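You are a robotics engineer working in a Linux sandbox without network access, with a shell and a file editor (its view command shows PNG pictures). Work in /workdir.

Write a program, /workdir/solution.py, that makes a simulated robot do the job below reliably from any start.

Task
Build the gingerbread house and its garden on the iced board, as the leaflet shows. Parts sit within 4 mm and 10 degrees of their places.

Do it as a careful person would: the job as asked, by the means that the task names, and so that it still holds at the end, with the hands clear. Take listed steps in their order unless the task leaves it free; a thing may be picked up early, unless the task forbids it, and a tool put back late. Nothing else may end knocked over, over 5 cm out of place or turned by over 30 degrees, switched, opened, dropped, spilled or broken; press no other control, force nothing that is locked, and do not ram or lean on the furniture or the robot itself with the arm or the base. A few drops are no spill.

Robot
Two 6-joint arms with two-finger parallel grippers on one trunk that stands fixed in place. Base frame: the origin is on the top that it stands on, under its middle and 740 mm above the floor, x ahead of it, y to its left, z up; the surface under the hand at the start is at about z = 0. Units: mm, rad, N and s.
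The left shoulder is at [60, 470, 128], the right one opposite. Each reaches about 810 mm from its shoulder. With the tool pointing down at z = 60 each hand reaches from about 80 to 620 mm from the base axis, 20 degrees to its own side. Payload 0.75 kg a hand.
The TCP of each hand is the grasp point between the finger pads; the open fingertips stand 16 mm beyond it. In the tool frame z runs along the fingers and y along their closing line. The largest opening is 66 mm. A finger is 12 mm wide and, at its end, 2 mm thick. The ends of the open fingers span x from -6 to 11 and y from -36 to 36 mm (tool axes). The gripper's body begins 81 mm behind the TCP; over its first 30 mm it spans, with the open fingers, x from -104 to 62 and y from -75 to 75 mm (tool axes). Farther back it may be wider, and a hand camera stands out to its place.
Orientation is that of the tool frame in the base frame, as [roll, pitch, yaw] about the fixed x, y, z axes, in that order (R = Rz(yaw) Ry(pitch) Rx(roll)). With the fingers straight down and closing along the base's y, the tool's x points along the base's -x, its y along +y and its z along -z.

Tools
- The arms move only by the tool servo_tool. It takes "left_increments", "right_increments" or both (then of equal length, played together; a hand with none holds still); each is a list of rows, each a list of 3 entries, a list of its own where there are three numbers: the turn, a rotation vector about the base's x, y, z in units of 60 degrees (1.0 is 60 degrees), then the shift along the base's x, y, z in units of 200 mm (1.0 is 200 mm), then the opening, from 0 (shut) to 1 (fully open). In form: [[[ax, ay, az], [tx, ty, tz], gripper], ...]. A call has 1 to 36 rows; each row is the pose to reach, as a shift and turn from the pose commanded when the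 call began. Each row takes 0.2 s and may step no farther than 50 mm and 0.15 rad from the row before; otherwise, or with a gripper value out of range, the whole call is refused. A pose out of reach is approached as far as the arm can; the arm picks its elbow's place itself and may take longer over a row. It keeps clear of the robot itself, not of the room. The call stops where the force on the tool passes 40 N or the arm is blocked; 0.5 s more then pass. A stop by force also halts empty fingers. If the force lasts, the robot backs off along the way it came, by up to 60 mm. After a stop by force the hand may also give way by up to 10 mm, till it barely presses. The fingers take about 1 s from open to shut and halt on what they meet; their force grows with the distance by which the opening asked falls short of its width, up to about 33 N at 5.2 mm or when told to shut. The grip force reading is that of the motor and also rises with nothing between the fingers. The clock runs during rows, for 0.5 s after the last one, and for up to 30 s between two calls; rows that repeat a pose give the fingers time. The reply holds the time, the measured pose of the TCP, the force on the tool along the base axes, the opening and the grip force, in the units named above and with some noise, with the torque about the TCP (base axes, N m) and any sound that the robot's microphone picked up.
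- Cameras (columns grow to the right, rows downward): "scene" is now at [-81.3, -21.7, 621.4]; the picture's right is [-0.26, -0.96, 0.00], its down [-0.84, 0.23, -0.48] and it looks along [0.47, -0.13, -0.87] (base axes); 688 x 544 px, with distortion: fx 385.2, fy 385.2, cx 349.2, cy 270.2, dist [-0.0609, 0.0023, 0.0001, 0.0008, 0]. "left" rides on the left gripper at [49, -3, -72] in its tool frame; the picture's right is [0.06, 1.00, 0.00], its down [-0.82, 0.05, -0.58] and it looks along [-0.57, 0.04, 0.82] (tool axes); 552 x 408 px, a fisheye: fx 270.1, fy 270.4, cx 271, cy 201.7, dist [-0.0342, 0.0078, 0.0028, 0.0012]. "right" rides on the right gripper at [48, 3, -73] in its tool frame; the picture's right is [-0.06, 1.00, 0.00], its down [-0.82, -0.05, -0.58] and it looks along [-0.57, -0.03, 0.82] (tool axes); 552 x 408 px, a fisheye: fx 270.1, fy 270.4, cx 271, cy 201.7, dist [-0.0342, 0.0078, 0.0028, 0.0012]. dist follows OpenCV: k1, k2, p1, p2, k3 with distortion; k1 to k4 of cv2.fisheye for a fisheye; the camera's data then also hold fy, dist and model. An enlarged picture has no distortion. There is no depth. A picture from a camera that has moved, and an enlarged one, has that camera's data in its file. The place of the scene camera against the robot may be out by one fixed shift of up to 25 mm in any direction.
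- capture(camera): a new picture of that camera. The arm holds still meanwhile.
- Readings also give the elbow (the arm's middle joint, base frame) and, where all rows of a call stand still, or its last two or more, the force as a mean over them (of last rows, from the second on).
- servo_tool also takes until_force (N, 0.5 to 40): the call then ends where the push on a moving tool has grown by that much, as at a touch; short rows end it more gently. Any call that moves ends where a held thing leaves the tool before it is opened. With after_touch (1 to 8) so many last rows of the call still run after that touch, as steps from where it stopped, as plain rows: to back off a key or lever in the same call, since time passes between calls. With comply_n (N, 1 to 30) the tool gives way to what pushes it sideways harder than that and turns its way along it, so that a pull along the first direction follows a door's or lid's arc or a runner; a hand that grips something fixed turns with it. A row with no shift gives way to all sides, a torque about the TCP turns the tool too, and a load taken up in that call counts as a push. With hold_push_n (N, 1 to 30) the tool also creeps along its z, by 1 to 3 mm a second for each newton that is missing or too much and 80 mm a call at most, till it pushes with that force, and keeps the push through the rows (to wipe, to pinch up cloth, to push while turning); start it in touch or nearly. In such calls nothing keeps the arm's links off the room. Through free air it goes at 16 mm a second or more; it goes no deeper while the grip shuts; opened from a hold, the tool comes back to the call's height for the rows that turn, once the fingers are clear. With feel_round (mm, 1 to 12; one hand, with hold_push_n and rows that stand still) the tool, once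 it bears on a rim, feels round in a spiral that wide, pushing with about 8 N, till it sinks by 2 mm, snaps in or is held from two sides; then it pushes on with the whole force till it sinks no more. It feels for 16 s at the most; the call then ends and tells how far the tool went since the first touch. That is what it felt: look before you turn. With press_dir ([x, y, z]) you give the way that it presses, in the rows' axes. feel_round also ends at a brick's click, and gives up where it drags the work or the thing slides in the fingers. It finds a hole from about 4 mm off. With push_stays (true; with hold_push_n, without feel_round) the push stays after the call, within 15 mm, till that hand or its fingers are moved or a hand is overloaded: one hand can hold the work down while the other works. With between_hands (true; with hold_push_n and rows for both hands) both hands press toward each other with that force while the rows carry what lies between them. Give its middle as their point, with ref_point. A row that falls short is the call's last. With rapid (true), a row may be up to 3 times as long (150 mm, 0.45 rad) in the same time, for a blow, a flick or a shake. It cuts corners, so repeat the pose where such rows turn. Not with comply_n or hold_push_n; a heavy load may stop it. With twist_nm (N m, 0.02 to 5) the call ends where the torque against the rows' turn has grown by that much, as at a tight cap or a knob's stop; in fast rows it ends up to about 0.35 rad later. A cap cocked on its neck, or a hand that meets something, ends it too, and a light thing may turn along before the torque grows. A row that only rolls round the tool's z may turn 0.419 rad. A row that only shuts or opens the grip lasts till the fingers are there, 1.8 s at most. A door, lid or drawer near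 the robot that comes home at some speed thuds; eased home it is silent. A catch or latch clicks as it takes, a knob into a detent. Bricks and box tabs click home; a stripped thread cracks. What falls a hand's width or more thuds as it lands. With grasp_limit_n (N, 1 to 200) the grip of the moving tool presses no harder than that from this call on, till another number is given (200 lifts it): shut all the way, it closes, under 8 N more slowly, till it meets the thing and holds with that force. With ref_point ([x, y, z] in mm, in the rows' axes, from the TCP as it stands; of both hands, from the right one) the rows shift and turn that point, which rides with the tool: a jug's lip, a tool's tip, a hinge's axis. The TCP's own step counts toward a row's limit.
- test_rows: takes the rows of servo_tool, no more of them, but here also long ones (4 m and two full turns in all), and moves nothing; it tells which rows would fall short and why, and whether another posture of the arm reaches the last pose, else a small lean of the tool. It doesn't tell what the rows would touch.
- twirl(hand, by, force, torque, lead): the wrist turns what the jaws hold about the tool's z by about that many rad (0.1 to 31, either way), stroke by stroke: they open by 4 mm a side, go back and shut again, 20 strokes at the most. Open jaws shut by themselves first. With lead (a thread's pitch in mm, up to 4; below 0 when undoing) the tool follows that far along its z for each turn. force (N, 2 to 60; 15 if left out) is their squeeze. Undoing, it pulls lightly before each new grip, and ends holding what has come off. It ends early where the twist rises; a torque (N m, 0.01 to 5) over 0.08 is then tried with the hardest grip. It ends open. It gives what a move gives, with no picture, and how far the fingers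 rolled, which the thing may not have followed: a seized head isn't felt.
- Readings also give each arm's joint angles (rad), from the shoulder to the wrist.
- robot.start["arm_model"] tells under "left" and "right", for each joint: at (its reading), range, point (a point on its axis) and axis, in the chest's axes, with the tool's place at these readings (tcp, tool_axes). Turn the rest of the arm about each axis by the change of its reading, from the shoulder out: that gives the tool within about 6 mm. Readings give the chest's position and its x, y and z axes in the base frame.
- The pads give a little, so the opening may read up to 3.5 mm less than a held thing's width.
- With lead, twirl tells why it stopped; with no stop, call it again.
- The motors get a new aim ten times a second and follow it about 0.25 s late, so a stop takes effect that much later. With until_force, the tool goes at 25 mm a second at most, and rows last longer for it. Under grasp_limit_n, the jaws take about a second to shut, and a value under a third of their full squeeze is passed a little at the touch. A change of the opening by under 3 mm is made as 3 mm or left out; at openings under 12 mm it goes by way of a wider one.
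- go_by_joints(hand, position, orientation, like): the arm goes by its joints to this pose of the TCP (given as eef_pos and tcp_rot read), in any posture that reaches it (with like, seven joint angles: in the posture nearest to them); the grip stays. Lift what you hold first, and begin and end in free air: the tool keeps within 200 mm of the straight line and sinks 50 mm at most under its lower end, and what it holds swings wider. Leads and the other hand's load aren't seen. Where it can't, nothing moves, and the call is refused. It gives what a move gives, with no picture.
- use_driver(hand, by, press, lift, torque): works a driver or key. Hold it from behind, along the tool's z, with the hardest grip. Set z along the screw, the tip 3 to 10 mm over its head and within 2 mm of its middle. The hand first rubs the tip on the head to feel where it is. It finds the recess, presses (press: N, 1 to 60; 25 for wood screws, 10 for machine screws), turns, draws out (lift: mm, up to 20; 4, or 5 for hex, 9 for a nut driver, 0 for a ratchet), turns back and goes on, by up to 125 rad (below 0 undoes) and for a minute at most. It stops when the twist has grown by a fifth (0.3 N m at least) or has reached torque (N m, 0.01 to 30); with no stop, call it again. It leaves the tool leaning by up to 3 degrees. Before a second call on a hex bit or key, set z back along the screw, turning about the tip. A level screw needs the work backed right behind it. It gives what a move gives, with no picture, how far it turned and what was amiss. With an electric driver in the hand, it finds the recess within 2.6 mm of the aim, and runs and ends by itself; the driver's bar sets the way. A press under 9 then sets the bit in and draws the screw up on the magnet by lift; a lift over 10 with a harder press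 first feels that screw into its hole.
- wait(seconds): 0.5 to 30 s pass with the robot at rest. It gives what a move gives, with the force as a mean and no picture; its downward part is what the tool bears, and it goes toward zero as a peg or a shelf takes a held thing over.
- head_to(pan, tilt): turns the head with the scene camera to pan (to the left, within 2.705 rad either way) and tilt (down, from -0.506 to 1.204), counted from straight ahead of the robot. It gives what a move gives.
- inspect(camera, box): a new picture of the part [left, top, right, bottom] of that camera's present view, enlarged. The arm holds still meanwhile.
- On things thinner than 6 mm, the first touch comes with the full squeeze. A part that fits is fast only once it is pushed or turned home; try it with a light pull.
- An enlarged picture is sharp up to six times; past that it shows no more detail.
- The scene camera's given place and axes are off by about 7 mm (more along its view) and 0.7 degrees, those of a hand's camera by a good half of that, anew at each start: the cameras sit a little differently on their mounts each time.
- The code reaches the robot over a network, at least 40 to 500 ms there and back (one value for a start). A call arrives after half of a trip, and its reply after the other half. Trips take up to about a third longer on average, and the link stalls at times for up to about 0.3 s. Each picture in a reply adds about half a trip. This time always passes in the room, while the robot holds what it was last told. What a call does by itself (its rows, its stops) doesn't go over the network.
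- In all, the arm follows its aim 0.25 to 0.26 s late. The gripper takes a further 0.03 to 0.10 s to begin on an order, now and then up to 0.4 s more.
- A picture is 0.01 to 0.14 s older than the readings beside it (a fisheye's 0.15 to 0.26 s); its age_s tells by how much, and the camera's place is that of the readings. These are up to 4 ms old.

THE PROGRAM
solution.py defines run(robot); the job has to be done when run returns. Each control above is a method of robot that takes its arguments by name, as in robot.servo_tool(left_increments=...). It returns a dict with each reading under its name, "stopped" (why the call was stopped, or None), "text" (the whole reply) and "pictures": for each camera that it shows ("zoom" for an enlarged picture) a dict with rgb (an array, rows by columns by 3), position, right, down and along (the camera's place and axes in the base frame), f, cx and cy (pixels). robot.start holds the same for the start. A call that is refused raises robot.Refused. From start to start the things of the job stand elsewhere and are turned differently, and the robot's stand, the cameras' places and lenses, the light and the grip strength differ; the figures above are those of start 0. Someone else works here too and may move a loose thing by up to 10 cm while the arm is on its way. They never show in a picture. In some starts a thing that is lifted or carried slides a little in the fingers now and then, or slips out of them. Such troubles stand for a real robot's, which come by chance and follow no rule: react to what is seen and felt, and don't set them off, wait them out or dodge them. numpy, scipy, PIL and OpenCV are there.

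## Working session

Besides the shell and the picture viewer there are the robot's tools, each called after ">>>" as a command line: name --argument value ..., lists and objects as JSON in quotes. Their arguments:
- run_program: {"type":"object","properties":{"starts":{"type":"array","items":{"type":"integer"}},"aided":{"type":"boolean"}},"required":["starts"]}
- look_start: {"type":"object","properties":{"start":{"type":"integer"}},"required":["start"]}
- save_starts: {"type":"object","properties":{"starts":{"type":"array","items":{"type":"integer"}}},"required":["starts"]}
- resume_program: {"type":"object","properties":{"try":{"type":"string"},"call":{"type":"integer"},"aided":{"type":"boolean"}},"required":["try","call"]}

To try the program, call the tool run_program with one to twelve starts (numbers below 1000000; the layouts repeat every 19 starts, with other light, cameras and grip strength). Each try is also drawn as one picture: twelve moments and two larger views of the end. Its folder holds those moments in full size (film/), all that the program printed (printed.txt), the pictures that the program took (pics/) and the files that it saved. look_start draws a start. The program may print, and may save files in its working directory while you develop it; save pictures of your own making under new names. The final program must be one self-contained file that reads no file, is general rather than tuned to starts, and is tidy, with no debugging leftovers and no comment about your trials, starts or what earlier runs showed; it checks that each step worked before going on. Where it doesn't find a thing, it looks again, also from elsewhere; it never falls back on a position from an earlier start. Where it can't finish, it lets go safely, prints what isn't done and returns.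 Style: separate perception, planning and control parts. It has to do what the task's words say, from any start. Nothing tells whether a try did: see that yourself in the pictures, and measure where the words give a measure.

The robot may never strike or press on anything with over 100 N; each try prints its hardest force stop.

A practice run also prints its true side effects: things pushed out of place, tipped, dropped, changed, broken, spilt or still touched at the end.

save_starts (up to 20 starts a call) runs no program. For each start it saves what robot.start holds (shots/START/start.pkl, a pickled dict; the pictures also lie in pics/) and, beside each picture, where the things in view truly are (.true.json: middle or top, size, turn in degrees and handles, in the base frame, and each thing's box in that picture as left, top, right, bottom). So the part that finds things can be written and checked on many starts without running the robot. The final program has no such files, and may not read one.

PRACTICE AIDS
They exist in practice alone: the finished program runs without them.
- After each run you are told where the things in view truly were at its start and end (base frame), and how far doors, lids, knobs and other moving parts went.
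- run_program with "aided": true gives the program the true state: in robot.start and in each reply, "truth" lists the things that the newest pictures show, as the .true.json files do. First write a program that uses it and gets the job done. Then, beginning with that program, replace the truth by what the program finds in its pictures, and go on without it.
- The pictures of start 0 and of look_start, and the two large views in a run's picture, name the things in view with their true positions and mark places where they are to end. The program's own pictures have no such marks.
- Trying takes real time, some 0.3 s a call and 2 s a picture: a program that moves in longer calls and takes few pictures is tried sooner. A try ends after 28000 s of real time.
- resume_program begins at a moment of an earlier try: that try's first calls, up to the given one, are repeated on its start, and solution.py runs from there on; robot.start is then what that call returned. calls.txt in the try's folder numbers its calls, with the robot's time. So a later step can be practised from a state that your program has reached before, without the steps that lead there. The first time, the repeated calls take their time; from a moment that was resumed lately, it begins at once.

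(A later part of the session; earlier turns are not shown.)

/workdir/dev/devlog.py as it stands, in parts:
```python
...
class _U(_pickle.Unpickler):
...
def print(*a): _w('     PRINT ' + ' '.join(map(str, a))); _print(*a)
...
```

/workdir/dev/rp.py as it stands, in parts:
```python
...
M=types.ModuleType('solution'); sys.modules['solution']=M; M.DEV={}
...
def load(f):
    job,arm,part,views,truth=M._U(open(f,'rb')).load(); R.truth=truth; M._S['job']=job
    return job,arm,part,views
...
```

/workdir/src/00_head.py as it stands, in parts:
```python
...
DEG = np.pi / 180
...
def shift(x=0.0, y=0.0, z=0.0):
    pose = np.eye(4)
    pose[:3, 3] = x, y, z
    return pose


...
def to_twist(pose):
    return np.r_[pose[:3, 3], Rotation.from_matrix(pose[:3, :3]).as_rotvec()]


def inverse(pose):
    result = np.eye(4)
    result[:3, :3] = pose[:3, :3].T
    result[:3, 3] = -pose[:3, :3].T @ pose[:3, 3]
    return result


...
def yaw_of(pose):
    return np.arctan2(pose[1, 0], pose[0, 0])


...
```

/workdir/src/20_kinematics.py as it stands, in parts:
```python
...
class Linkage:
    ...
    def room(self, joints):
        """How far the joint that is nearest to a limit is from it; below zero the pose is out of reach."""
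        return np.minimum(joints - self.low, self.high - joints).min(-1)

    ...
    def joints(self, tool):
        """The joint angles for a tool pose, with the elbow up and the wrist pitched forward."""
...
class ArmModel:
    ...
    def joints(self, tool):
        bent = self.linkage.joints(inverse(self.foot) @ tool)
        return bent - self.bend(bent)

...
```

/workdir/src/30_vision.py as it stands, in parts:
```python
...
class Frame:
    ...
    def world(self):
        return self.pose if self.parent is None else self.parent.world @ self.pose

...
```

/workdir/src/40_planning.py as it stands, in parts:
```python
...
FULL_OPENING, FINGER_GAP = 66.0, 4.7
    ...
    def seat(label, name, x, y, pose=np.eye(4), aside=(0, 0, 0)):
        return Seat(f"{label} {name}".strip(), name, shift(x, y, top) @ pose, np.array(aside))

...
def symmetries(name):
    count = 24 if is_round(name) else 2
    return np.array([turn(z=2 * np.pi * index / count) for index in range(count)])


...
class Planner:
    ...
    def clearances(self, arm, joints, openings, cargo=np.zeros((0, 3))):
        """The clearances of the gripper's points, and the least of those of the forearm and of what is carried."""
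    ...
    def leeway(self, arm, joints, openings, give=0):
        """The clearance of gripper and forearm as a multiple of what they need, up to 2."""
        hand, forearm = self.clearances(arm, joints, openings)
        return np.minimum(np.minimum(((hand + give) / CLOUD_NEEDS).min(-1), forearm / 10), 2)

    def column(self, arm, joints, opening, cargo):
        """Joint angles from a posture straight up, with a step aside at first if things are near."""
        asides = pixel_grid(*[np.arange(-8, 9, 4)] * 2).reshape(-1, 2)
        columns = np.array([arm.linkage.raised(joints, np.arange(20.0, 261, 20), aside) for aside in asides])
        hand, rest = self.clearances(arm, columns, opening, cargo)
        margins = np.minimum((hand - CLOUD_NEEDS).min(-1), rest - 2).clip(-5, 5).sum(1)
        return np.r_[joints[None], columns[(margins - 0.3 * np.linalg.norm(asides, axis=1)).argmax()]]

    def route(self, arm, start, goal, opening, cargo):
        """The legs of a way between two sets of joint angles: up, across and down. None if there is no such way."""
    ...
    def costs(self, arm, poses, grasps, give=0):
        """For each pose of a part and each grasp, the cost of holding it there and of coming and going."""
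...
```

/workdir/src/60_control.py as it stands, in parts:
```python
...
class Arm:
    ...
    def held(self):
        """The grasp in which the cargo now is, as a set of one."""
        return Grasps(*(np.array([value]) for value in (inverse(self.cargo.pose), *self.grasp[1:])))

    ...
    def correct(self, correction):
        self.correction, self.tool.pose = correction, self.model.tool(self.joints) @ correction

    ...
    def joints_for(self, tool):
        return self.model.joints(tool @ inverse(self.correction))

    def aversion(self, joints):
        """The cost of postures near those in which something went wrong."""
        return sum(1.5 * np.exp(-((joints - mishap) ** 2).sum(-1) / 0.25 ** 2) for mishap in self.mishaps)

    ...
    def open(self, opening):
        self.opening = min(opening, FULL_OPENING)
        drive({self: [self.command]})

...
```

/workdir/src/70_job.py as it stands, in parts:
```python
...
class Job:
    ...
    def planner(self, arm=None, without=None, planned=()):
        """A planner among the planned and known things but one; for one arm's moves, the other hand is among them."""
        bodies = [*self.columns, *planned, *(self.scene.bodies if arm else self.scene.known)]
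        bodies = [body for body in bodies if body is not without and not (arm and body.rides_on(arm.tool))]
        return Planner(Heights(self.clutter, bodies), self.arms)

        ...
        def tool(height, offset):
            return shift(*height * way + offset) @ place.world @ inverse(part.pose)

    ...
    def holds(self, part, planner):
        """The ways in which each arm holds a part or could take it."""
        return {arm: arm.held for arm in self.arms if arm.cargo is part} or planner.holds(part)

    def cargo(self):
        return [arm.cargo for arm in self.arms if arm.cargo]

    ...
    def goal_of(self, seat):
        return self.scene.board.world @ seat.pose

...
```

```bash
cd /workdir; sed -n 39,130p runs/044_start169/log.txt | cut -c1-230; cat src/60_control.py
```

```text
 291 c81 step window gable
 291 c81 plan window gable left seat 0.27 [ 3.9 -0.  94.8 -3.  -0.   0.8] 35
 297 c82     seek [345, 313, -202, -101]
 297 c82 confirm window gable True [ 0.   0.4 -0.   0.4  0.1  0. ] #32 351/357
 307 c85 locate window gable True [-0.2 -0.9  0.  -0.8 -0.1 -0.2] corr [ 0.  -0.2  0.   0.1 -0.  -0. ] #33 65/76 ERR [ 0.4  1.7 -1. ] tilt 0/0
 310 c86 settle left [-0.2  0.4 -0.1 -0.1  0.  -0.1]
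 315 c88 gripped window gable 5.70 6.80 [-0.1  0.5  0.7 -0.2 -0.  -0. ]
 346 c94   board [ 0.1 -0.1 -0.1 -0.   0.   0. ] corr [ 0.1 -0.2  0.3 -0.  -0.  -0. ] #34 630/638 | 484/818
 347 c94     seek [536, 516]
 347 c94 locate window gable True [-5.  -0.8 -4.7 -0.7  3.2  0.1] corr [ 0.3 -1.1  1.  -0.  -0.1 -0. ] #35 30/36 | 496/510 28/38 12/12 ERR [-0.3  0.1  0.5] tilt 3/3
     PRINT window gable: the window gable has slid in the fingers
 363 c96 step window gable
 407 c100     seek [-89, 622, 625, 625, -373, -512, 624, 621, 616, -451, -420, 622, -411, -295, -458, -341, 622, 416, 620, -431, -449]
 407 c100 locate window gable True [-0.6 -0.8 -7.8 -0.2  0.1  0.3] corr [ 0.4  0.1  0.2 -0.2 -0.   0.3] #36 137/148 | 500/535 44/50 41/43 ERR [ 0.3 -0.6 -0.2] tilt 45/46
 407 c100 plan window gable left hand 3.10 [  3.4  -0.2 107.1  -3.    0.    0.7] 35
 435 c104     seek [602, 562]
 435 c104 locate window gable True [-0.2 -0.6 -0.1 -0.3 -0.1  0.3] corr [ 0.5 -0.4  0.2 -0.1 -0.1  0.1] #37 55/55 | 506/516 45/46 7/7 ERR [ 1.1 -0.7 -0.8] tilt 0/0
     PRINT window gable: there is no free way
 447 c106 step window gable
 475 c110     seek [653, 609, 608, 610, -403, -442, 608, 607, 611, -392, -473, 609, -418, -178, -457, -476, 609, -277, -401, -426, -414]
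 475 c110 locate window gable True [-7.1 -0.4 -1.7 -0.2  4.   0.4] corr [ 0.2 -0.   0.4 -0.2 -0.2  0.3] #38 113/123 | 509/545 36/38 44/45 ERR [-0.2 -1.4 -0.3] tilt 45/46
 475 c110 plan window gable left hand 3.10 [  3.2  -0.2 109.4  -3.1   0.    0.6] 35
 503 c114     seek [644, 598]
 503 c114 locate window gable True [-0.6  0.5 -0.4  0.2  0.4 -0.2] corr [ 0.2 -0.3  0.2 -0.1 -0.   0.2] #39 121/126 | 511/516 23/24 0/0 ERR [ 0.7 -1.1 -1. ] tilt 1/1
     PRINT window gable: there is no free way
 517 c116 step window gable
 545 c120     seek [684, 645, 644, 644, -422, -422, 644, 643, 643, -464, -434, 645, -408, 644, -464, -471, 645, 660, -451, -457, -423]
 545 c120 locate window gable True [ 0.6 -0.   0.3  0.1 -0.4  0. ] corr [ 0.2  0.1  0.4 -0.1 -0.2  0.3] #40 125/135 | 521/545 36/40 42/44 ERR [ 0.8 -1.5 -0.3] tilt 45/46
 546 c120 plan window gable left hand 3.39 [  3.1  -0.1 109.5  -3.1   0.    0.6] 35
 576 c124     seek [587, 543]
 576 c124 locate window gable True [-0.2 -0.1 -0.1 -0.2 -0.  -0.2] corr [ 0.6 -0.5  0.1 -0.2 -0.1  0.1] #41 35/37 | 513/523 41/41 10/10 ERR [ 1.2 -0.5 -0.4] tilt 0/1
     PRINT window gable: there is no free way
 590 c126 step window gable
 620 c130     seek [703, 660, 660, 652, -402, -408, 654, -389, 653, -459, -462, 656, -418, 664, -462, -364, 656, 652, -451, -413, -402]
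 620 c130 locate window gable True [0.3 0.3 0.2 0.3 0.  0.1] corr [ 0.3  0.1  0.3 -0.1 -0.1  0.3] #42 132/141 | 525/545 35/35 42/44 ERR [ 0.5 -2.3 -0. ] tilt 46/46
 620 c130 plan window gable left hand 3.43 [  3.   -0.1 109.5  -3.1   0.    0.6] 35
 648 c134     seek [626, 592]
 648 c134 locate window gable True [-0.6  0.2 -0.2  0.   0.4 -0.1] corr [ 0.1  0.  -0.  -0.1 -0.   0.2] #43 122/131 | 501/508 19/19 0/0 ERR [-0.  -1.5 -1.1] tilt 0/1
     PRINT window gable: there is no free way
 661 c136 step window gable
 700 c140     seek [700, 659, 659, 660, -407, -409, 659, 659, 659, -455, -470, 660, -398, 660, -457, -520, 659, 663, -434, -432, -408]
 700 c140 locate window gable True [-3.9  0.4 -4.1  0.3  2.  -0.2] corr [ 0.4 -0.2  0.9 -0.1 -0.2  0.3] #44 135/140 | 531/564 30/32 46/48 ERR [-0.  -1.7 -0.2] tilt 46/47
 700 c140 plan window gable left hand 3.80 [  2.8  -0.2 114.   -3.1   0.    0.6] 35
 729 c144     seek [642, 595]
 729 c144 locate window gable True [ 1.  -1.  -2.6 -0.6 -0.5  0.1] corr [ 0.  -0.8  0.6 -0.3  0.1  0.1] #45 64/66 | 536/548 48/53 13/13 ERR [ 0.3 -0.2 -0.8] tilt 1/1
     PRINT window gable: there is no free way
 744 c146 step window gable
 776 c150     seek [666, 635, 629, 634, -404, -451, 635, 631, 634, -432, -470, 635, -432, 631, -448, -407, 635, -343, -425, -426, -408]
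 776 c150 locate window gable True [ 0.2 -0.2 -0.4 -0.1 -0.2  0.2] corr [ 0.4  0.1  0.5 -0.1 -0.2  0.3] #46 121/128 | 524/563 26/27 45/48 ERR [ 0.7 -1.7 -0.4] tilt 45/46
 776 c150 plan window gable left hand 3.85 [  3.1  -0.3 116.9  -3.1   0.    0.6] 35
 806 c154     seek [662, 608]
 806 c154 locate window gable True [-0.9 -0.1 -0.3 -0.1  0.4 -0.1] corr [ 0.6  0.2 -0.1 -0.1 -0.   0.2] #47 119/122 | 533/543 25/27 0/0 ERR [ 0.5 -1.2 -1.6] tilt 0/0
     PRINT window gable: there is no free way
 821 c156 step window gable
 851 c160     seek [640, 608, 597, 605, -451, -462, 607, 595, 598, -423, -428, 605, -421, 602, -453, -488, 607, 606, -426, -437, -438]
 851 c160 locate window gable True [ 0.9 -0.4  0.3 -0.2 -0.4  0.2] corr [ 0.4  0.1  0.4 -0.1 -0.2  0.3] #48 110/120 | 519/569 25/26 48/49 ERR [ 0.4 -2.1 -0. ] tilt 45/46
 851 c160 plan window gable left hand 3.90 [  3.   -0.4 116.9  -3.1   0.    0.6] 35
 882 c164     seek [629, 579]
 882 c164 locate window gable True [-0.3 -0.3 -0.5 -0.3  0.1 -0.1] corr [ 0.6 -0.5  0.2 -0.2  0.   0.1] #49 35/36 | 534/545 58/58 14/14 ERR [ 1.1 -1.2 -1.1] tilt 0/0
     PRINT window gable: there is no free way
 897 c166 step window gable
 928 c170     seek [658, 622, 623, 623, -460, -450, 622, 620, 623, -409, -420, 622, -390, 620, -458, -467, 623, 622, -416, -414, -422]
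 928 c170 locate window gable True [ 0.3 -0.1  0.5  0.  -0.1  0.3] corr [ 0.5  0.1  0.6 -0.1 -0.2  0.3] #50 102/114 | 530/566 27/27 48/49 ERR [ 0.2 -1.4 -0.1] tilt 45/46
 928 c170 plan window gable left hand 3.90 [  3.   -0.5 116.9  -3.1   0.    0.6] 35
 958 c174     seek [655, 615]
 958 c174 locate window gable True [-0.7  0.  -0.3 -0.   0.4 -0.1] corr [ 0.6  0.1 -0.1 -0.1 -0.   0.2] #51 107/111 | 534/545 31/33 0/0 ERR [ 0.2 -1.8 -0.9] tilt 0/1
     PRINT window gable: there is no free way
 972 c176 step window gable
1010 c180     seek [667, 626, 621, 627, -446, -453, 620, 624, 621, -432, -459, 626, -424, 625, -451, -366, 623, 619, -421, -423, -426]
1010 c180 locate window gable True [ 0.9 -0.2  0.3 -0.1 -0.4  0.1] corr [ 0.4  0.1  0.6 -0.1 -0.2  0.3] #52 98/106 | 536/564 27/28 45/47 ERR [-0.2 -1.4  0.1] tilt 45/46
1010 c180 plan window gable left hand 4.07 [  2.8  -0.6 116.9  -3.    0.    0.6] 35
1039 c184     seek [668, 624]
1039 c184 locate window gable True [-1.  -0.1 -0.3 -0.1  0.5 -0.1] corr [ 0.4  0.  -0.  -0.1 -0.   0.2] #53 110/114 | 536/541 32/33 0/0 ERR [ 0.2 -0.9 -1.7] tilt 0/0
1060 c187     seek [99, 122]
1060 c187 locate window gable True [-0.2  0.6  5.9  0.4  0.5 -0.1] corr [ 0.1 -0.5 -0.   0.1  0.   0. ] #54 144/145 ERR [ 0.7 -2.  -0.8] tilt 1/1
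1065 c188 settle right [ 0.4  0.9 -0.4 -0.1 -0.1 -0.3]
1070 c190 gripped window gable 4.80 6.80 [ 1.1  0.7  0.5 -0.1 -0.2 -0.2]
1103 c196 agreement board 0.86 inf
1107 c197     seek [742, 691]
1107 c197 confirm board True [-0.  -0.  -0.1 -0.  -0.  -0. ] #55 744/746
1109 c197 step window gable
1145 c201     seek [541, 492, 497, 496, -431, -391, 494, -462, 498, -445, -396, 494, -414, 490, -418, -415, 494, -419, 494, -397, -421]
1145 c201 locate window gable True [-0.8 -0.4  2.3 -0.3  0.3 -0. ] corr [ 0.7  0.   0.7  0.   0.2 -0.1] #56 85/92 | 458/532 22/31 67/68 ERR [ 0.9 -0.4 -0.5] tilt 45/46
     PRINT window gable: the window gable can't be brought there
1178 c203 step window gable
1223 c207     seek [534, 502, -349, -340, -447, -370, 501, -436, -355, -435, -390, 502, -399, 497, -411, -421, 504, -405, 502, -385, -416]
1223 c207 locate window gable True [-0.2  0.1 -0.   0.   0.1  0.1] corr [ 0.5  0.   0.7  0.   0.2 -0.1] #57 81/93 | 449/525 29/32 67/68 ERR [ 0.8 -0.2 -0.5] tilt 46/46
     PRINT window gable: the window gable can't be brought there
     PRINT Not done: window gable, left wall, right wall, door gable, left roof, right roof, chimney, left tree, right tree, snowman, man, left red gumdrop, right red gumdrop, left yellow gumdrop, right yellow gumdrop, left green 
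     PRINT real 1261 s, robot calls 959 s, cpu 192 s


# ======================================================================================================================
# Control: arms
# ======================================================================================================================

ARM_SIDES = {"left": 1, "right": -1}
BRISK, STEADY, SLOW, GENTLE = 42.0, 32.0, 9.0, 3.0


class Setback(Exception):
    """A step didn't work. The job then takes stock and tries again."""


class Friction:
    """How far each joint rests from its command: a band that is set by the joint's load and tuned from the readings."""

    MIDDLES = np.array([[0, 3.0, 7.2, 0.3, -0.5, 0], [0, 29.0, 0, 9.0, 6.0, 0]]) / 1000
    HALF_WIDTHS = np.array([[2.7, 8.8, 7.9, 2.3, 3.7, 3.6], [0, 16.0, 0, 0, 0, 0]]) / 1000

    def __init__(self, linkage):
        self.linkage, self.tuning = linkage, np.zeros(6)

    def lag(self, joints, ways):
        """Reading minus command after a move in these directions; a way of 0 gives the middle of the band."""
        loads = self.linkage.loads(joints)
        middle = self.MIDDLES[0] + self.MIDDLES[1] * loads + self.tuning
        return middle - ways * (self.HALF_WIDTHS[0] + self.HALF_WIDTHS[1] * np.abs(loads))

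    def learn(self, ways, errors):
        self.tuning += 0.12 * np.abs(ways) * np.clip(errors, -0.01, 0.01)


class Arm:
    """One arm. Its tool frame follows the readings through the arm's model and a correction from the latest look."""

    READING_WEIGHT = np.linalg.inv(spread(0.12, 0.05))
    JOINT_WEIGHT = np.eye(6) / 0.00055 ** 2

    def __init__(self, robot, side):
        self.robot, self.side, self.sign = robot, side, ARM_SIDES[side]
        self.model = ArmModel((60, 470 * self.sign, 128))
        self.linkage, self.friction = self.model.linkage, Friction(self.model.linkage)
        self.home = self.linkage.joints(shift(290, 480 * self.sign, 270) @ TOOL_DOWN)
        self.tool, self.correction = Frame(np.eye(4)), np.eye(4)
        self.hand = Thing("hand", parent=self.tool)
        self.fingers = [Thing(f"finger {side}", parent=self.tool) for side in SIDES]
        self.opening, self.mishaps, self.displays = FULL_OPENING, [], 0
        self.eye = self.cargo = self.grasp = None
        self.read(robot.start)
        self.anchor()

    @property
    def held(self):
        """The grasp in which the cargo now is, as a set of one."""
        return Grasps(*(np.array([value]) for value in (inverse(self.cargo.pose), *self.grasp[1:])))

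    @property
    def neutral(self):
        """The command under which the joints rest where they are without the help of their friction."""
        return self.joints - self.friction.lag(self.joints, np.zeros(6))

    def read(self, reply):
        pose = shift(*reply[f"{self.side}_eef_pos"])
        pose[:3, :3] = Rotation.from_euler("xyz", reply[f"{self.side}_tcp_rot"]).as_matrix()
        joints = np.delete(reply[f"{self.side}_joint angles"], 2) * np.where([1, 0, 0, 1, 0, 1], -self.sign, 1)
        slopes = self.linkage.jacobian(joints)
        pull = slopes.T @ self.READING_WEIGHT @ between(self.linkage.tool(joints), pose)
        self.joints = joints + np.linalg.solve(self.JOINT_WEIGHT + slopes.T @ self.READING_WEIGHT @ slopes, pull)
        self.width = reply[f"{self.side}_grip_width"]
        self.correct(self.correction)
        for side, finger in zip(SIDES, self.fingers):
            finger.pose = shift(y=side * self.width / 2)

    def correct(self, correction):
        self.correction, self.tool.pose = correction, self.model.tool(self.joints) @ correction

    def trust_look(self):
        """Keep the tool's pose that a fit has given, for the moves near by."""
        self.correct(inverse(self.model.tool(self.joints)) @ self.tool.pose)

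    def joints_for(self, tool):
        return self.model.joints(tool @ inverse(self.correction))

    def aversion(self, joints):
        """The cost of postures near those in which something went wrong."""
        return sum(1.5 * np.exp(-((joints - mishap) ** 2).sum(-1) / 0.25 ** 2) for mishap in self.mishaps)

    def anchor(self):
        """Command the pose in which the arm rests, so that the command is known."""
        self.command = self.neutral
        pose = self.linkage.tool(self.command)
        with contextlib.suppress(self.robot.Refused):
            self.read(self.robot.go_by_joints(hand=self.side, position=pose[:3, 3].tolist(),
                                              orientation=Rotation.from_matrix(pose[:3, :3]).as_euler("xyz").tolist()))

    def rows(self, commands):
        start = self.linkage.tool(self.command)
        return [[(to_twist(pose @ inverse(start))[3:] / (60 * DEG)).tolist(),
                 ((pose - start)[:3, 3] / 200).tolist(), self.opening / FULL_OPENING]
                for pose in self.linkage.tool(np.array(commands))]

    def steps(self, corners, pace):
        """Joint angles after the first corner and through the others, at most pace mm apart."""
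        path = []
        for start, end in zip(corners, corners[1:]):
            poses = self.linkage.tool(np.linspace(start, end, 13))
            moves = np.linalg.norm([between(*pair).reshape(2, 3) for pair in zip(poses, poses[1:])], axis=2).max(0)
            path += list(np.linspace(start, end, int(12 * max(moves * (1, 340)) / pace) + 2)[1:])
        return path

    def lead(self, legs, pace):
        """The commands for legs of joint angles, with a pause after each; they lead the joints by their friction.

        Also where the joints should come to rest, and the way in which each last moved.
        """
        path = [self.joints]
        for leg in legs:
            path += self.steps([path[-1], *leg], pace) + [leg[-1]]
        resting, ways, commands = self.joints, np.zeros(6), [self.command]
        for joints in path[1:-1]:
            moving = np.abs(joints - resting) > 0.0009
            ways = np.where(moving, np.sign(joints - resting), ways)
            slack = moving * (resting - self.friction.lag(resting, ways) - commands[-1])
            if np.abs(slack).max() > 0.008:
                commands.append(commands[-1] + 0.8 * slack)
            resting = np.where(moving, joints, resting)
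            commands.append(np.where(ways, resting - self.friction.lag(joints, ways), commands[-1]))
        return self.steps(commands, 48), resting, ways

    def follow(self, legs, pace, touching=False):
        commands, resting, ways = self.lead(legs, pace)
        drive({self: commands})
        if not touching:
            self.friction.learn(ways, self.joints - resting)

    def lines(self, tools, pace):
        """The legs for straight lines through these poses of the tool, as far as the joints' limits allow."""
        legs = []
        for start, end in zip([self.tool.pose, *tools], tools):
            count = int(np.linalg.norm((end - start)[:3, 3]) / pace) + 2
            legs.append(self.joints_for(np.array([blend(start, end, share) for share in np.linspace(0, 1, count)[1:]])))
        return [self.linkage.confined(leg, self.joints) for leg in legs]

    def glide(self, tools, pace, touching=False):
        self.follow(self.lines(tools, pace), 1.5 * pace, touching)

    def miss(self, tool, frame):
        """The twist by which a frame that rides on the tool is off where it would be with the tool at this pose."""
        return between(tool @ frame, self.tool.pose @ frame)

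    def settle(self, tool, frame, slack):
        """Correct the tool's pose until the frame is within the slack of its place along each of its axes."""
        for _ in range(2):
            if (np.abs(self.miss(tool, frame)[:3]) > slack).any():
                self.glide([tool], GENTLE)
        LOG("settle", self.side, self.miss(tool, frame) / np.repeat([1, DEG], 3))

    def lower(self, stages, slack):
        """Lower the cargo through these poses of the tool. If it strays or is held up, go back to the first one.

        At the last pose it has to be within the slack of its place.
        """
        self.settle(stages[0], self.cargo.pose, (1.2, 1.0, 3))
        for index, stage in enumerate(stages):
            if index:
                self.glide([stage], GENTLE, touching=True)
            miss = self.miss(stage, self.cargo.pose)
            LOG("lowered" if index else "hovering", self.cargo.name, miss / np.repeat([1, DEG], 3))
            last = stage is stages[-1]
            strays = np.linalg.norm(miss[:2]) > slack if last else np.abs(miss[:2]).max() > 3
            if strays or (index and miss[2] > (slack - 0.5 if last and is_round(self.cargo.name) else 3.5)):
                self.glide(stages[:1], SLOW)
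                return False
        return True

    def rest(self):
        """Come to rest, as a hand camera's picture is older than the readings."""
        self.read(self.robot.wait(seconds=0.5))

    def open(self, opening):
        self.opening = min(opening, FULL_OPENING)
        drive({self: [self.command]})

    def shut(self, force):
        """Shut the fingers. The command is eased first, or the joints would creep on towards it meanwhile."""
        drive({self: [(self.command + self.neutral) / 2]})
        self.opening = 0
        drive({self: [self.command]}, grasp_limit_n=force)


def drive(orders, **options):
    """Play the commands of one arm, or equally many of both arms together."""
    robot, count = next((arm.robot, len(commands)) for arm, commands in orders.items())
    for first in range(0, count, 36):
        batch = {arm: commands[first:first + 36] for arm, commands in orders.items()}
        try:
            reply = robot.servo_tool(**{f"{arm.side}_increments": arm.rows(batch[arm]) for arm in batch}, **options)
        except robot.Refused as refusal:
            raise Setback("a move was refused") from refusal
        for arm, commands in batch.items():
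            arm.command = commands[-1]
            arm.read(reply)
        if reply["stopped"] or "out of reach" in reply["text"]:
            robot.wait(seconds=1.5)
            for arm in batch:
                arm.mishaps.append(arm.joints)
                arm.anchor()
            raise Setback(f"a move was stopped: {reply['stopped'] or 'out of reach'}")


def glide_together(tools, pace):
    """Move each arm's tool in a straight line to its pose, so that they all arrive at once."""
    orders = {arm: arm.lead(arm.lines([tool], pace), 1.5 * pace)[0] for arm, tool in tools.items()}
    count = max(map(len, orders.values()))
    drive({arm: [commands[index] for index in np.linspace(0, len(commands) - 1, count).round().astype(int)]
           for arm, commands in orders.items()})
```

```bash
cd /workdir/dev; export OMP_NUM_THREADS=1 OPENBLAS_NUM_THREADS=1; cat > t169.py <<'EOF'
from rp import *
np.set_printoptions(precision=2,suppress=True,linewidth=200)
for n in (96,106,116,176,197):
    job=M._U(open(f'/workdir/runs/044_start169/state/{n}.pkl','rb')).load()
    part=job.cargo()[0]; arm=[a for a in job.arms if a.cargo][0]; seat=job.seats[0]
    print('==',n,arm.side,to_twist(arm.held.poses[0]), 'board',job.scene.board.centre, yaw_of(job.scene.board.pose)/DEG)
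    pl=job.planner(without=part); goals=job.goal_of(seat)@symmetries(seat.name)
    tools=goals[:,None]@arm.held.poses
    j=arm.model.joints(tools)
    print('room',arm.linkage.room(j).ravel(),'tilt',np.arccos(-tools[...,2,2]).ravel()/DEG,'cost',pl.costs(arm,goals,arm.held).ravel(), 'av',arm.aversion(j))
    print('joints',j.reshape(-1,6))
    lifted=shift(z=arm.held.lifts[0])@tools; print('room lifted',arm.linkage.room(arm.model.joints(lifted)).ravel())
    plan=pl.plan(seat.name,job.holds(part,pl),job.goal_of(seat))
    print(plan.cost,plan.kind, None if plan.goal is None else to_twist(plan.goal))
    if plan.kind=='hand':
        print('taking',to_twist(plan.taking.poses), 'tool', to_twist(plan.goal@plan.taking.poses), (plan.goal@plan.taking.poses)[:3,2])
EOF
python t169.py
```

```text
== 96 left [ 2.95 -0.48 99.24 -3.04 -0.    0.72] board [372.59 -28.21  11.29] -90.81091145212419
room [-0.3   0.22] tilt [26.82 26.77] cost [ inf 0.47] av 0
joints [[-0.99  1.15  0.2   0.32  2.12 -2.42]
 [-0.79  0.83  0.72 -0.35  1.23  0.83]]
room lifted [-0.3   0.06]
0.6092210579863562 seat [466.08 -29.54  13.17   0.     0.     1.56]
== 106 left [  3.79  -0.24 107.18  -3.03   0.01   0.72] board [372.59 -28.21  11.29] -90.81091145212419
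room [-0.3   0.18] tilt [26.87 26.82] cost [inf inf] av 0
joints [[-0.99  1.13  0.2   0.33  2.12 -2.41]
 [-0.79  0.84  0.68 -0.36  1.27  0.83]]
room lifted [-0.3  -0.01]
3.1045827461085054 hand [300.     0.   168.1    0.     0.     2.09]
taking [-28.65  -0.    76.03   2.95   0.     1.07] tool [314.33 -24.82 244.13  -1.25  -2.16  -0.45] [-0.32  0.56 -0.77]
== 116 left [  3.06  -0.3  109.84  -3.06   0.01   0.6 ] board [372.59 -28.21  11.29] -90.81091145212419
room [-0.3  -0.06] tilt [22.45 22.4 ] cost [inf inf] av 0
joints [[-0.98  1.12  0.2   0.28  2.08 -2.43]
 [-0.81  0.95  0.44 -0.29  1.44  0.76]]
room lifted [-0.3 -0.3]
3.3901269184198592 hand [300.     0.   168.1    0.     0.     1.57]
taking [-29.89  -0.    74.06   2.85   0.     1.33] tool [300.   -29.89 242.16  -1.7   -1.7   -0.79] [ 0.    0.77 -0.64]
== 176 left [  2.89  -0.56 117.26  -3.05   0.01   0.55] board [372.59 -28.21  11.29] -90.81091145212419
room [-0.3 -0.3] tilt [20.72 20.68] cost [inf inf] av 0
joints [[-0.98  1.1   0.2   0.27  2.06 -2.43]
 [-0.81  1.06  0.2  -0.28  1.6   0.72]]
room lifted [-0.3 -0.3]
4.065402405544825 hand [300.     0.   168.1    0.     0.     2.09]
taking [-29.19   0.    75.27   0.     1.92   0.  ] tool [314.59 -25.28 243.37  -1.9    1.09   1.33] [-0.47  0.81 -0.34]
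== 197 right [-29.11   0.    74.02   0.     1.92   0.  ] board [372.55 -28.18  11.21] -90.84341878518788
room [-0.41  0.55] tilt [70.16 70.16] cost [ inf 0.75] av [[0.]
 [0.]]
joints [[ 1.02  1.34  0.2  -0.96  2.51  2.02]
 [ 0.51  0.6   1.63  1.64  0.93 -2.17]]
room lifted [-0.44  0.61]
1.8665758280332039 seat [466.04 -29.56  13.07   0.     0.     1.56]
```

```bash
cd /workdir; cat src/20_kinematics.py | sed -n 1,143p
```

```text
# ======================================================================================================================
# The arm's kinematics. Joints: waist, shoulder, elbow, forearm roll, wrist pitch, wrist roll.
# ======================================================================================================================

UPPER_ARM, FOREARM, TOOL = np.array([59.55, 0.0, 300.0]), 300.0, 199.85
JOINT_LOW = np.array([-1.33, -1.7, 0.50, -2.9, 0.25, -2.95])
JOINT_HIGH = np.array([1.13, 1.15, 3.0, 2.9, 2.1, 2.95])
TOOL_DOWN = turn(y=np.pi)


def about(axis, angles):
    """Rotation matrices about y (axis 1) or z (axis 2)."""
    i, j = (axis + 1) % 3, (axis + 2) % 3
    matrices = np.zeros((*np.shape(angles), 3, 3))
    matrices[..., axis, axis] = 1
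    matrices[..., i, i] = matrices[..., j, j] = np.cos(angles)
    matrices[..., j, i] = np.sin(angles)
    matrices[..., i, j] = -np.sin(angles)
    return matrices


class Linkage:
    """The nominal arm. Its methods take one set of joint angles or one pose, or an array of them."""

    def __init__(self, shoulder):
        self.shoulder, self.low, self.high = np.array(shoulder, float), JOINT_LOW.copy(), JOINT_HIGH.copy()
        if self.shoulder[1] < 0:
            self.low[0], self.high[0] = -JOINT_HIGH[0], -JOINT_LOW[0]

    def room(self, joints):
        """How far the joint that is nearest to a limit is from it; below zero the pose is out of reach."""
        return np.minimum(joints - self.low, self.high - joints).min(-1)

    def links(self, joints):
        """The joints' axes, the elbow, the wrist and the tool's pose."""
        waist = about(2, joints[..., 0])
        upper = waist @ about(1, joints[..., 1])
        fore = upper @ about(1, joints[..., 2])
        rolled = fore @ about(2, joints[..., 3])
        tool = np.zeros((*joints.shape[:-1], 4, 4))
        tool[..., :3, :3] = rolled @ about(1, joints[..., 4]) @ about(2, joints[..., 5])
        elbow = self.shoulder + upper @ UPPER_ARM
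        wrist = elbow + FOREARM * fore[..., 2]
        tool[..., :3, 3], tool[..., 3, 3] = wrist + TOOL * tool[..., :3, 2], 1
        axes = [waist[..., 2], upper[..., 1], fore[..., 1], fore[..., 2], rolled[..., 1], tool[..., :3, 2]]
        return np.stack(axes, -2), elbow, wrist, tool

    def tool(self, joints):
        return self.links(joints)[3]

    def jacobian(self, joints):
        """The tool's twist, in its own axes, for each joint's turn."""
        axes, elbow, wrist, tool = self.links(joints)
        levers = tool[:3, 3] - np.array([self.shoulder, self.shoulder, elbow, wrist, wrist, wrist])
        return np.c_[np.cross(axes, levers) @ tool[:3, :3], axes @ tool[:3, :3]].T

    def loads(self, joints):
        """The weight that each joint bears, as a share of the most that it can come to."""
        axes, elbow, wrist, tool = self.links(joints)
        hand = 0.85 * (70 * tool[..., :3, 2] - 8 * tool[..., :3, 0])
        fore = hand + 1.275 * (wrist - elbow)
        whole = fore + 2.23 * (elbow - self.shoulder)
        moments = np.stack([whole, whole, fore, hand, hand, hand], -2)
        return (moments[..., 0] * axes[..., 1] - moments[..., 1] * axes[..., 0]) / [1, 1100, 440, 60, 60, 60]

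    def joints(self, tool):
        """The joint angles for a tool pose, with the elbow up and the wrist pitched forward."""
        reach = tool[..., :3, 3] - TOOL * tool[..., :3, 2] - self.shoulder
        upper, lean = np.linalg.norm(UPPER_ARM), np.arctan2(UPPER_ARM[0], UPPER_ARM[2])
        bend = np.arccos(np.clip(((reach ** 2).sum(-1) - upper ** 2 - FOREARM ** 2) / (2 * upper * FOREARM), -1, 1))
        waist = np.arctan2(reach[..., 1], reach[..., 0])
        shoulder = (np.arctan2(np.hypot(reach[..., 0], reach[..., 1]), reach[..., 2]) - lean
                    - np.arctan2(FOREARM * np.sin(bend), upper + FOREARM * np.cos(bend)))
        rest = about(1, -shoulder - bend - lean) @ about(2, -waist) @ tool[..., :3, :3]
        return np.stack([waist, shoulder, bend + lean, np.arctan2(rest[..., 1, 2], rest[..., 0, 2]),
                         np.arccos(np.clip(rest[..., 2, 2], -1, 1)), np.arctan2(rest[..., 2, 1], -rest[..., 2, 0])], -1)

    def confined(self, joints, start, margin=0.0):
        """Joint angles near a start, kept within their limits. An arm that would be too straight reaches less far."""
        low, high = np.minimum(self.low + margin, start), np.maximum(self.high - margin, start)
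        joints = start + (joints - start + np.pi) % (2 * np.pi) - np.pi
        return np.clip(joints + np.maximum(low[2] - joints[..., 2:3], 0) * (0, -0.5, 1, 0, -0.5, 0), low, high)

    def raised(self, joints, heights, aside=(0, 0)):
        """The joint angles with the tool higher by each height, drawn in or tilted where the joints' limits ask it."""
        tool, farthest = shift(*aside) @ self.tool(joints), 590.0
        reach = tool[:3, 3] - TOOL * tool[:3, 2] - self.shoulder
        outward = np.hypot(*reach[:2])
        possible = np.sqrt(np.maximum(max(farthest, np.linalg.norm(reach)) ** 2 - (reach[2] + heights) ** 2, 0))
        steps = np.c_[np.outer(np.minimum(possible / outward - 1, 0), reach[:2]), heights]
        return self.confined(self.joints(np.array([shift(*step) for step in steps]) @ tool), joints, 0.02)


class ArmModel:
    """Where the tool truly is at given readings: the nominal arm, with errors that are learnt from pictures.

    The errors are the joints' offsets, their sag under load, and a twist of the arm's foot about the shoulder.
    """

    DOUBTS = np.r_[[2.5 * DEG] * 6, [0.4 * DEG] * 5, 1.2 * DEG, 30, 30, 2, 0.6 * DEG, 0.6 * DEG, 3 * DEG]
    SIGHTING_NOISE = spread(0.3, 0.12)

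    def __init__(self, shoulder):
        self.linkage, self.sightings = Linkage(shoulder), []
        self.errors, self.covariance = np.zeros(18), np.diag(self.DOUBTS ** 2)

    @property
    def foot(self):
        return shift(*self.linkage.shoulder) @ from_twist(self.errors[12:]) @ shift(*-self.linkage.shoulder)

    def bend(self, joints):
        return self.errors[:6] + self.errors[6:12] * self.linkage.loads(joints)

    def tool(self, joints):
        return self.foot @ self.linkage.tool(joints + self.bend(joints))

    def joints(self, tool):
        bent = self.linkage.joints(inverse(self.foot) @ tool)
        return bent - self.bend(bent)

    def slopes(self, joints):
        jacobian = self.linkage.jacobian(joints + self.bend(joints))
        reach = shift(*-self.linkage.shoulder) @ self.linkage.tool(joints)
        return np.c_[jacobian, jacobian * self.linkage.loads(joints), carry_twist(reach)]

    def doubt(self, joints):
        slopes = self.slopes(joints)
        return slopes @ self.covariance @ slopes.T + self.SIGHTING_NOISE

    def learn(self, joints, tool, doubt):
        """Take in that the tool was seen at this pose."""
        self.sightings.append((joints, tool, np.linalg.inv(doubt + self.SIGHTING_NOISE)))
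        for _ in range(4):
            weight = np.diag(self.DOUBTS ** -2)
            pull = -weight @ self.errors
            for joints, tool, sureness in self.sightings:
                slopes, error = self.slopes(joints), between(self.tool(joints), tool)
                weight = weight + slopes.T @ sureness @ slopes
                pull = pull + slopes.T @ sureness @ error
            self.covariance = np.linalg.inv(weight)
            self.errors = self.errors + self.covariance @ pull
```

```bash
cd /workdir/dev; export OMP_NUM_THREADS=1 OPENBLAS_NUM_THREADS=1; cat > t169b.py <<'EOF'
from rp import *
np.set_printoptions(precision=2,suppress=True,linewidth=200)
def put(arm,j):
    arm.joints=j; arm.correct(np.eye(4))
for n in (106,116,176):
    job=M._U(open(f'/workdir/runs/044_start169/state/{n}.pkl','rb')).load()
    part=job.cargo()[0]; arm=[a for a in job.arms if a.cargo][0]; seat=job.seats[0]
    pl=job.planner(without=part)
    plan=pl.plan(seat.name,job.holds(part,pl),job.goal_of(seat))
    put(arm,arm.model.joints(plan.goal@inverse(part.pose)))
    t=plan.taker; tool=part.world@plan.taking.poses; way=-60*tool[:3,2]
    goal=t.joints_for(shift(*way)@tool); op=plan.taking.widths+2*FINGER_GAP
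    p=job.planner(t); cargo=np.zeros((0,3))
    print('==',n,'giver',arm.tool.pose[:3,3],arm.tool.pose[:3,2],'taker',tool[:3,3],tool[:3,2],'goal',goal, t.linkage.room(goal))
    col=p.column(t,goal,op,cargo)
    print('leeway',p.leeway(t,col,op))
    h,r=p.clearances(t,col,op,cargo); print('hand',h.min(-1)); print('rest',r)
    print(p.route(t,t.joints,goal,op,cargo) is not None)
EOF
python t169b.py; grep -n "def hand_boxes" -A14 /workdir/src/10_shapes.py; grep -n "def bodies" -B2 -A8 /workdir/src/35_search.py
```

```text
== 106 giver [298.31   3.42 275.27] [ 0.2  -0.4  -0.89] taker [314.32 -24.8  244.12] [-0.32  0.56 -0.77] goal [0.73 0.32 1.08 0.72 1.55 1.82] 0.5543970623972607
leeway [-60.06   2.     2.     2.     2.     2.     2.     2.     2.     2.     2.     2.     2.     2.  ]
hand [-120.11    6.      6.      6.      9.     12.     21.     21.     21.     21.     21.     21.     21.     21.  ]
rest [21. 21. 21. 21. 21. 21. 21. 21. 21. 21. 21. 21. 21. 21.]
False
== 116 giver [300.29   3.08 277.93] [-0.03 -0.38 -0.92] taker [299.99 -29.87 242.15] [ 0.    0.77 -0.64] goal [ 0.8  -0.08  1.72  0.76  0.91  2.08] 0.5310907858788607
leeway [-65.7   1.5   1.5   1.5   1.5   1.5   1.5   2.    2.    2.    2.    2.    2.    2. ]
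hand [-131.41    3.      3.      3.      3.      3.      3.      9.     13.27   21.     21.     21.     21.     21.  ]
rest [21. 21. 21. 21. 21. 21. 21. 21. 21. 21. 21. 21. 21. 21.]
False
== 176 giver [299.03   2.8  285.36] [ 0.14 -0.32 -0.94] taker [314.58 -25.26 243.36] [-0.47  0.81 -0.34] goal [ 0.56  0.3   1.49  1.28  1.44 -1.78] 0.6577072290228132
leeway [0.75 2.   2.   2.   2.   2.   2.   2.   2.   2.   2.   2.   2.   2.  ]
hand [ 1.5  9.   9.   9.   9.   9.   9.   9.  12.  16.5 21.  21.  21.  21. ]
rest [21. 21. 21. 21. 21. 21. 21. 21. 21. 21. 21. 21. 21. 21.]
True
202:def hand_boxes():
203-    """The gripper behind its fingers, in the tool's axes: rail, wrist, and the two cameras."""
204-    return [((-30, 30), (-75, 75), (-105, -81)), ((-36, 36), (-38, 38), (-235, -105)),
205-            ((-104, -30), (-22, 22), (-135, -81)), ((30, 62), (-20, 20), (-100, -66))]
206-
207-
208-def hand_solids():
209-    knuckles = (-30, 30), (-42, 42), (-81, -45)
210-    return [box(*sizes, BLACK) for sizes in [knuckles, *hand_boxes()]], []
211-
212-
213-def column_solids(radius, height):
214-    return [turned([(radius, 0), (radius, height)], BLACK)], []
215-
216-
275-
276-    @property
277:    def bodies(self):
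278-        return self.known + self.grippers
279-
280-    def group(self, thing):
281-        """The thing and all that stands on it."""
282-        return [thing] + [other for other in self.things if other is not thing and other.rides_on(thing)]
283-
284-    def members(self, thing):
285-        return [member for member in self.group(thing) if not member.lost]
```

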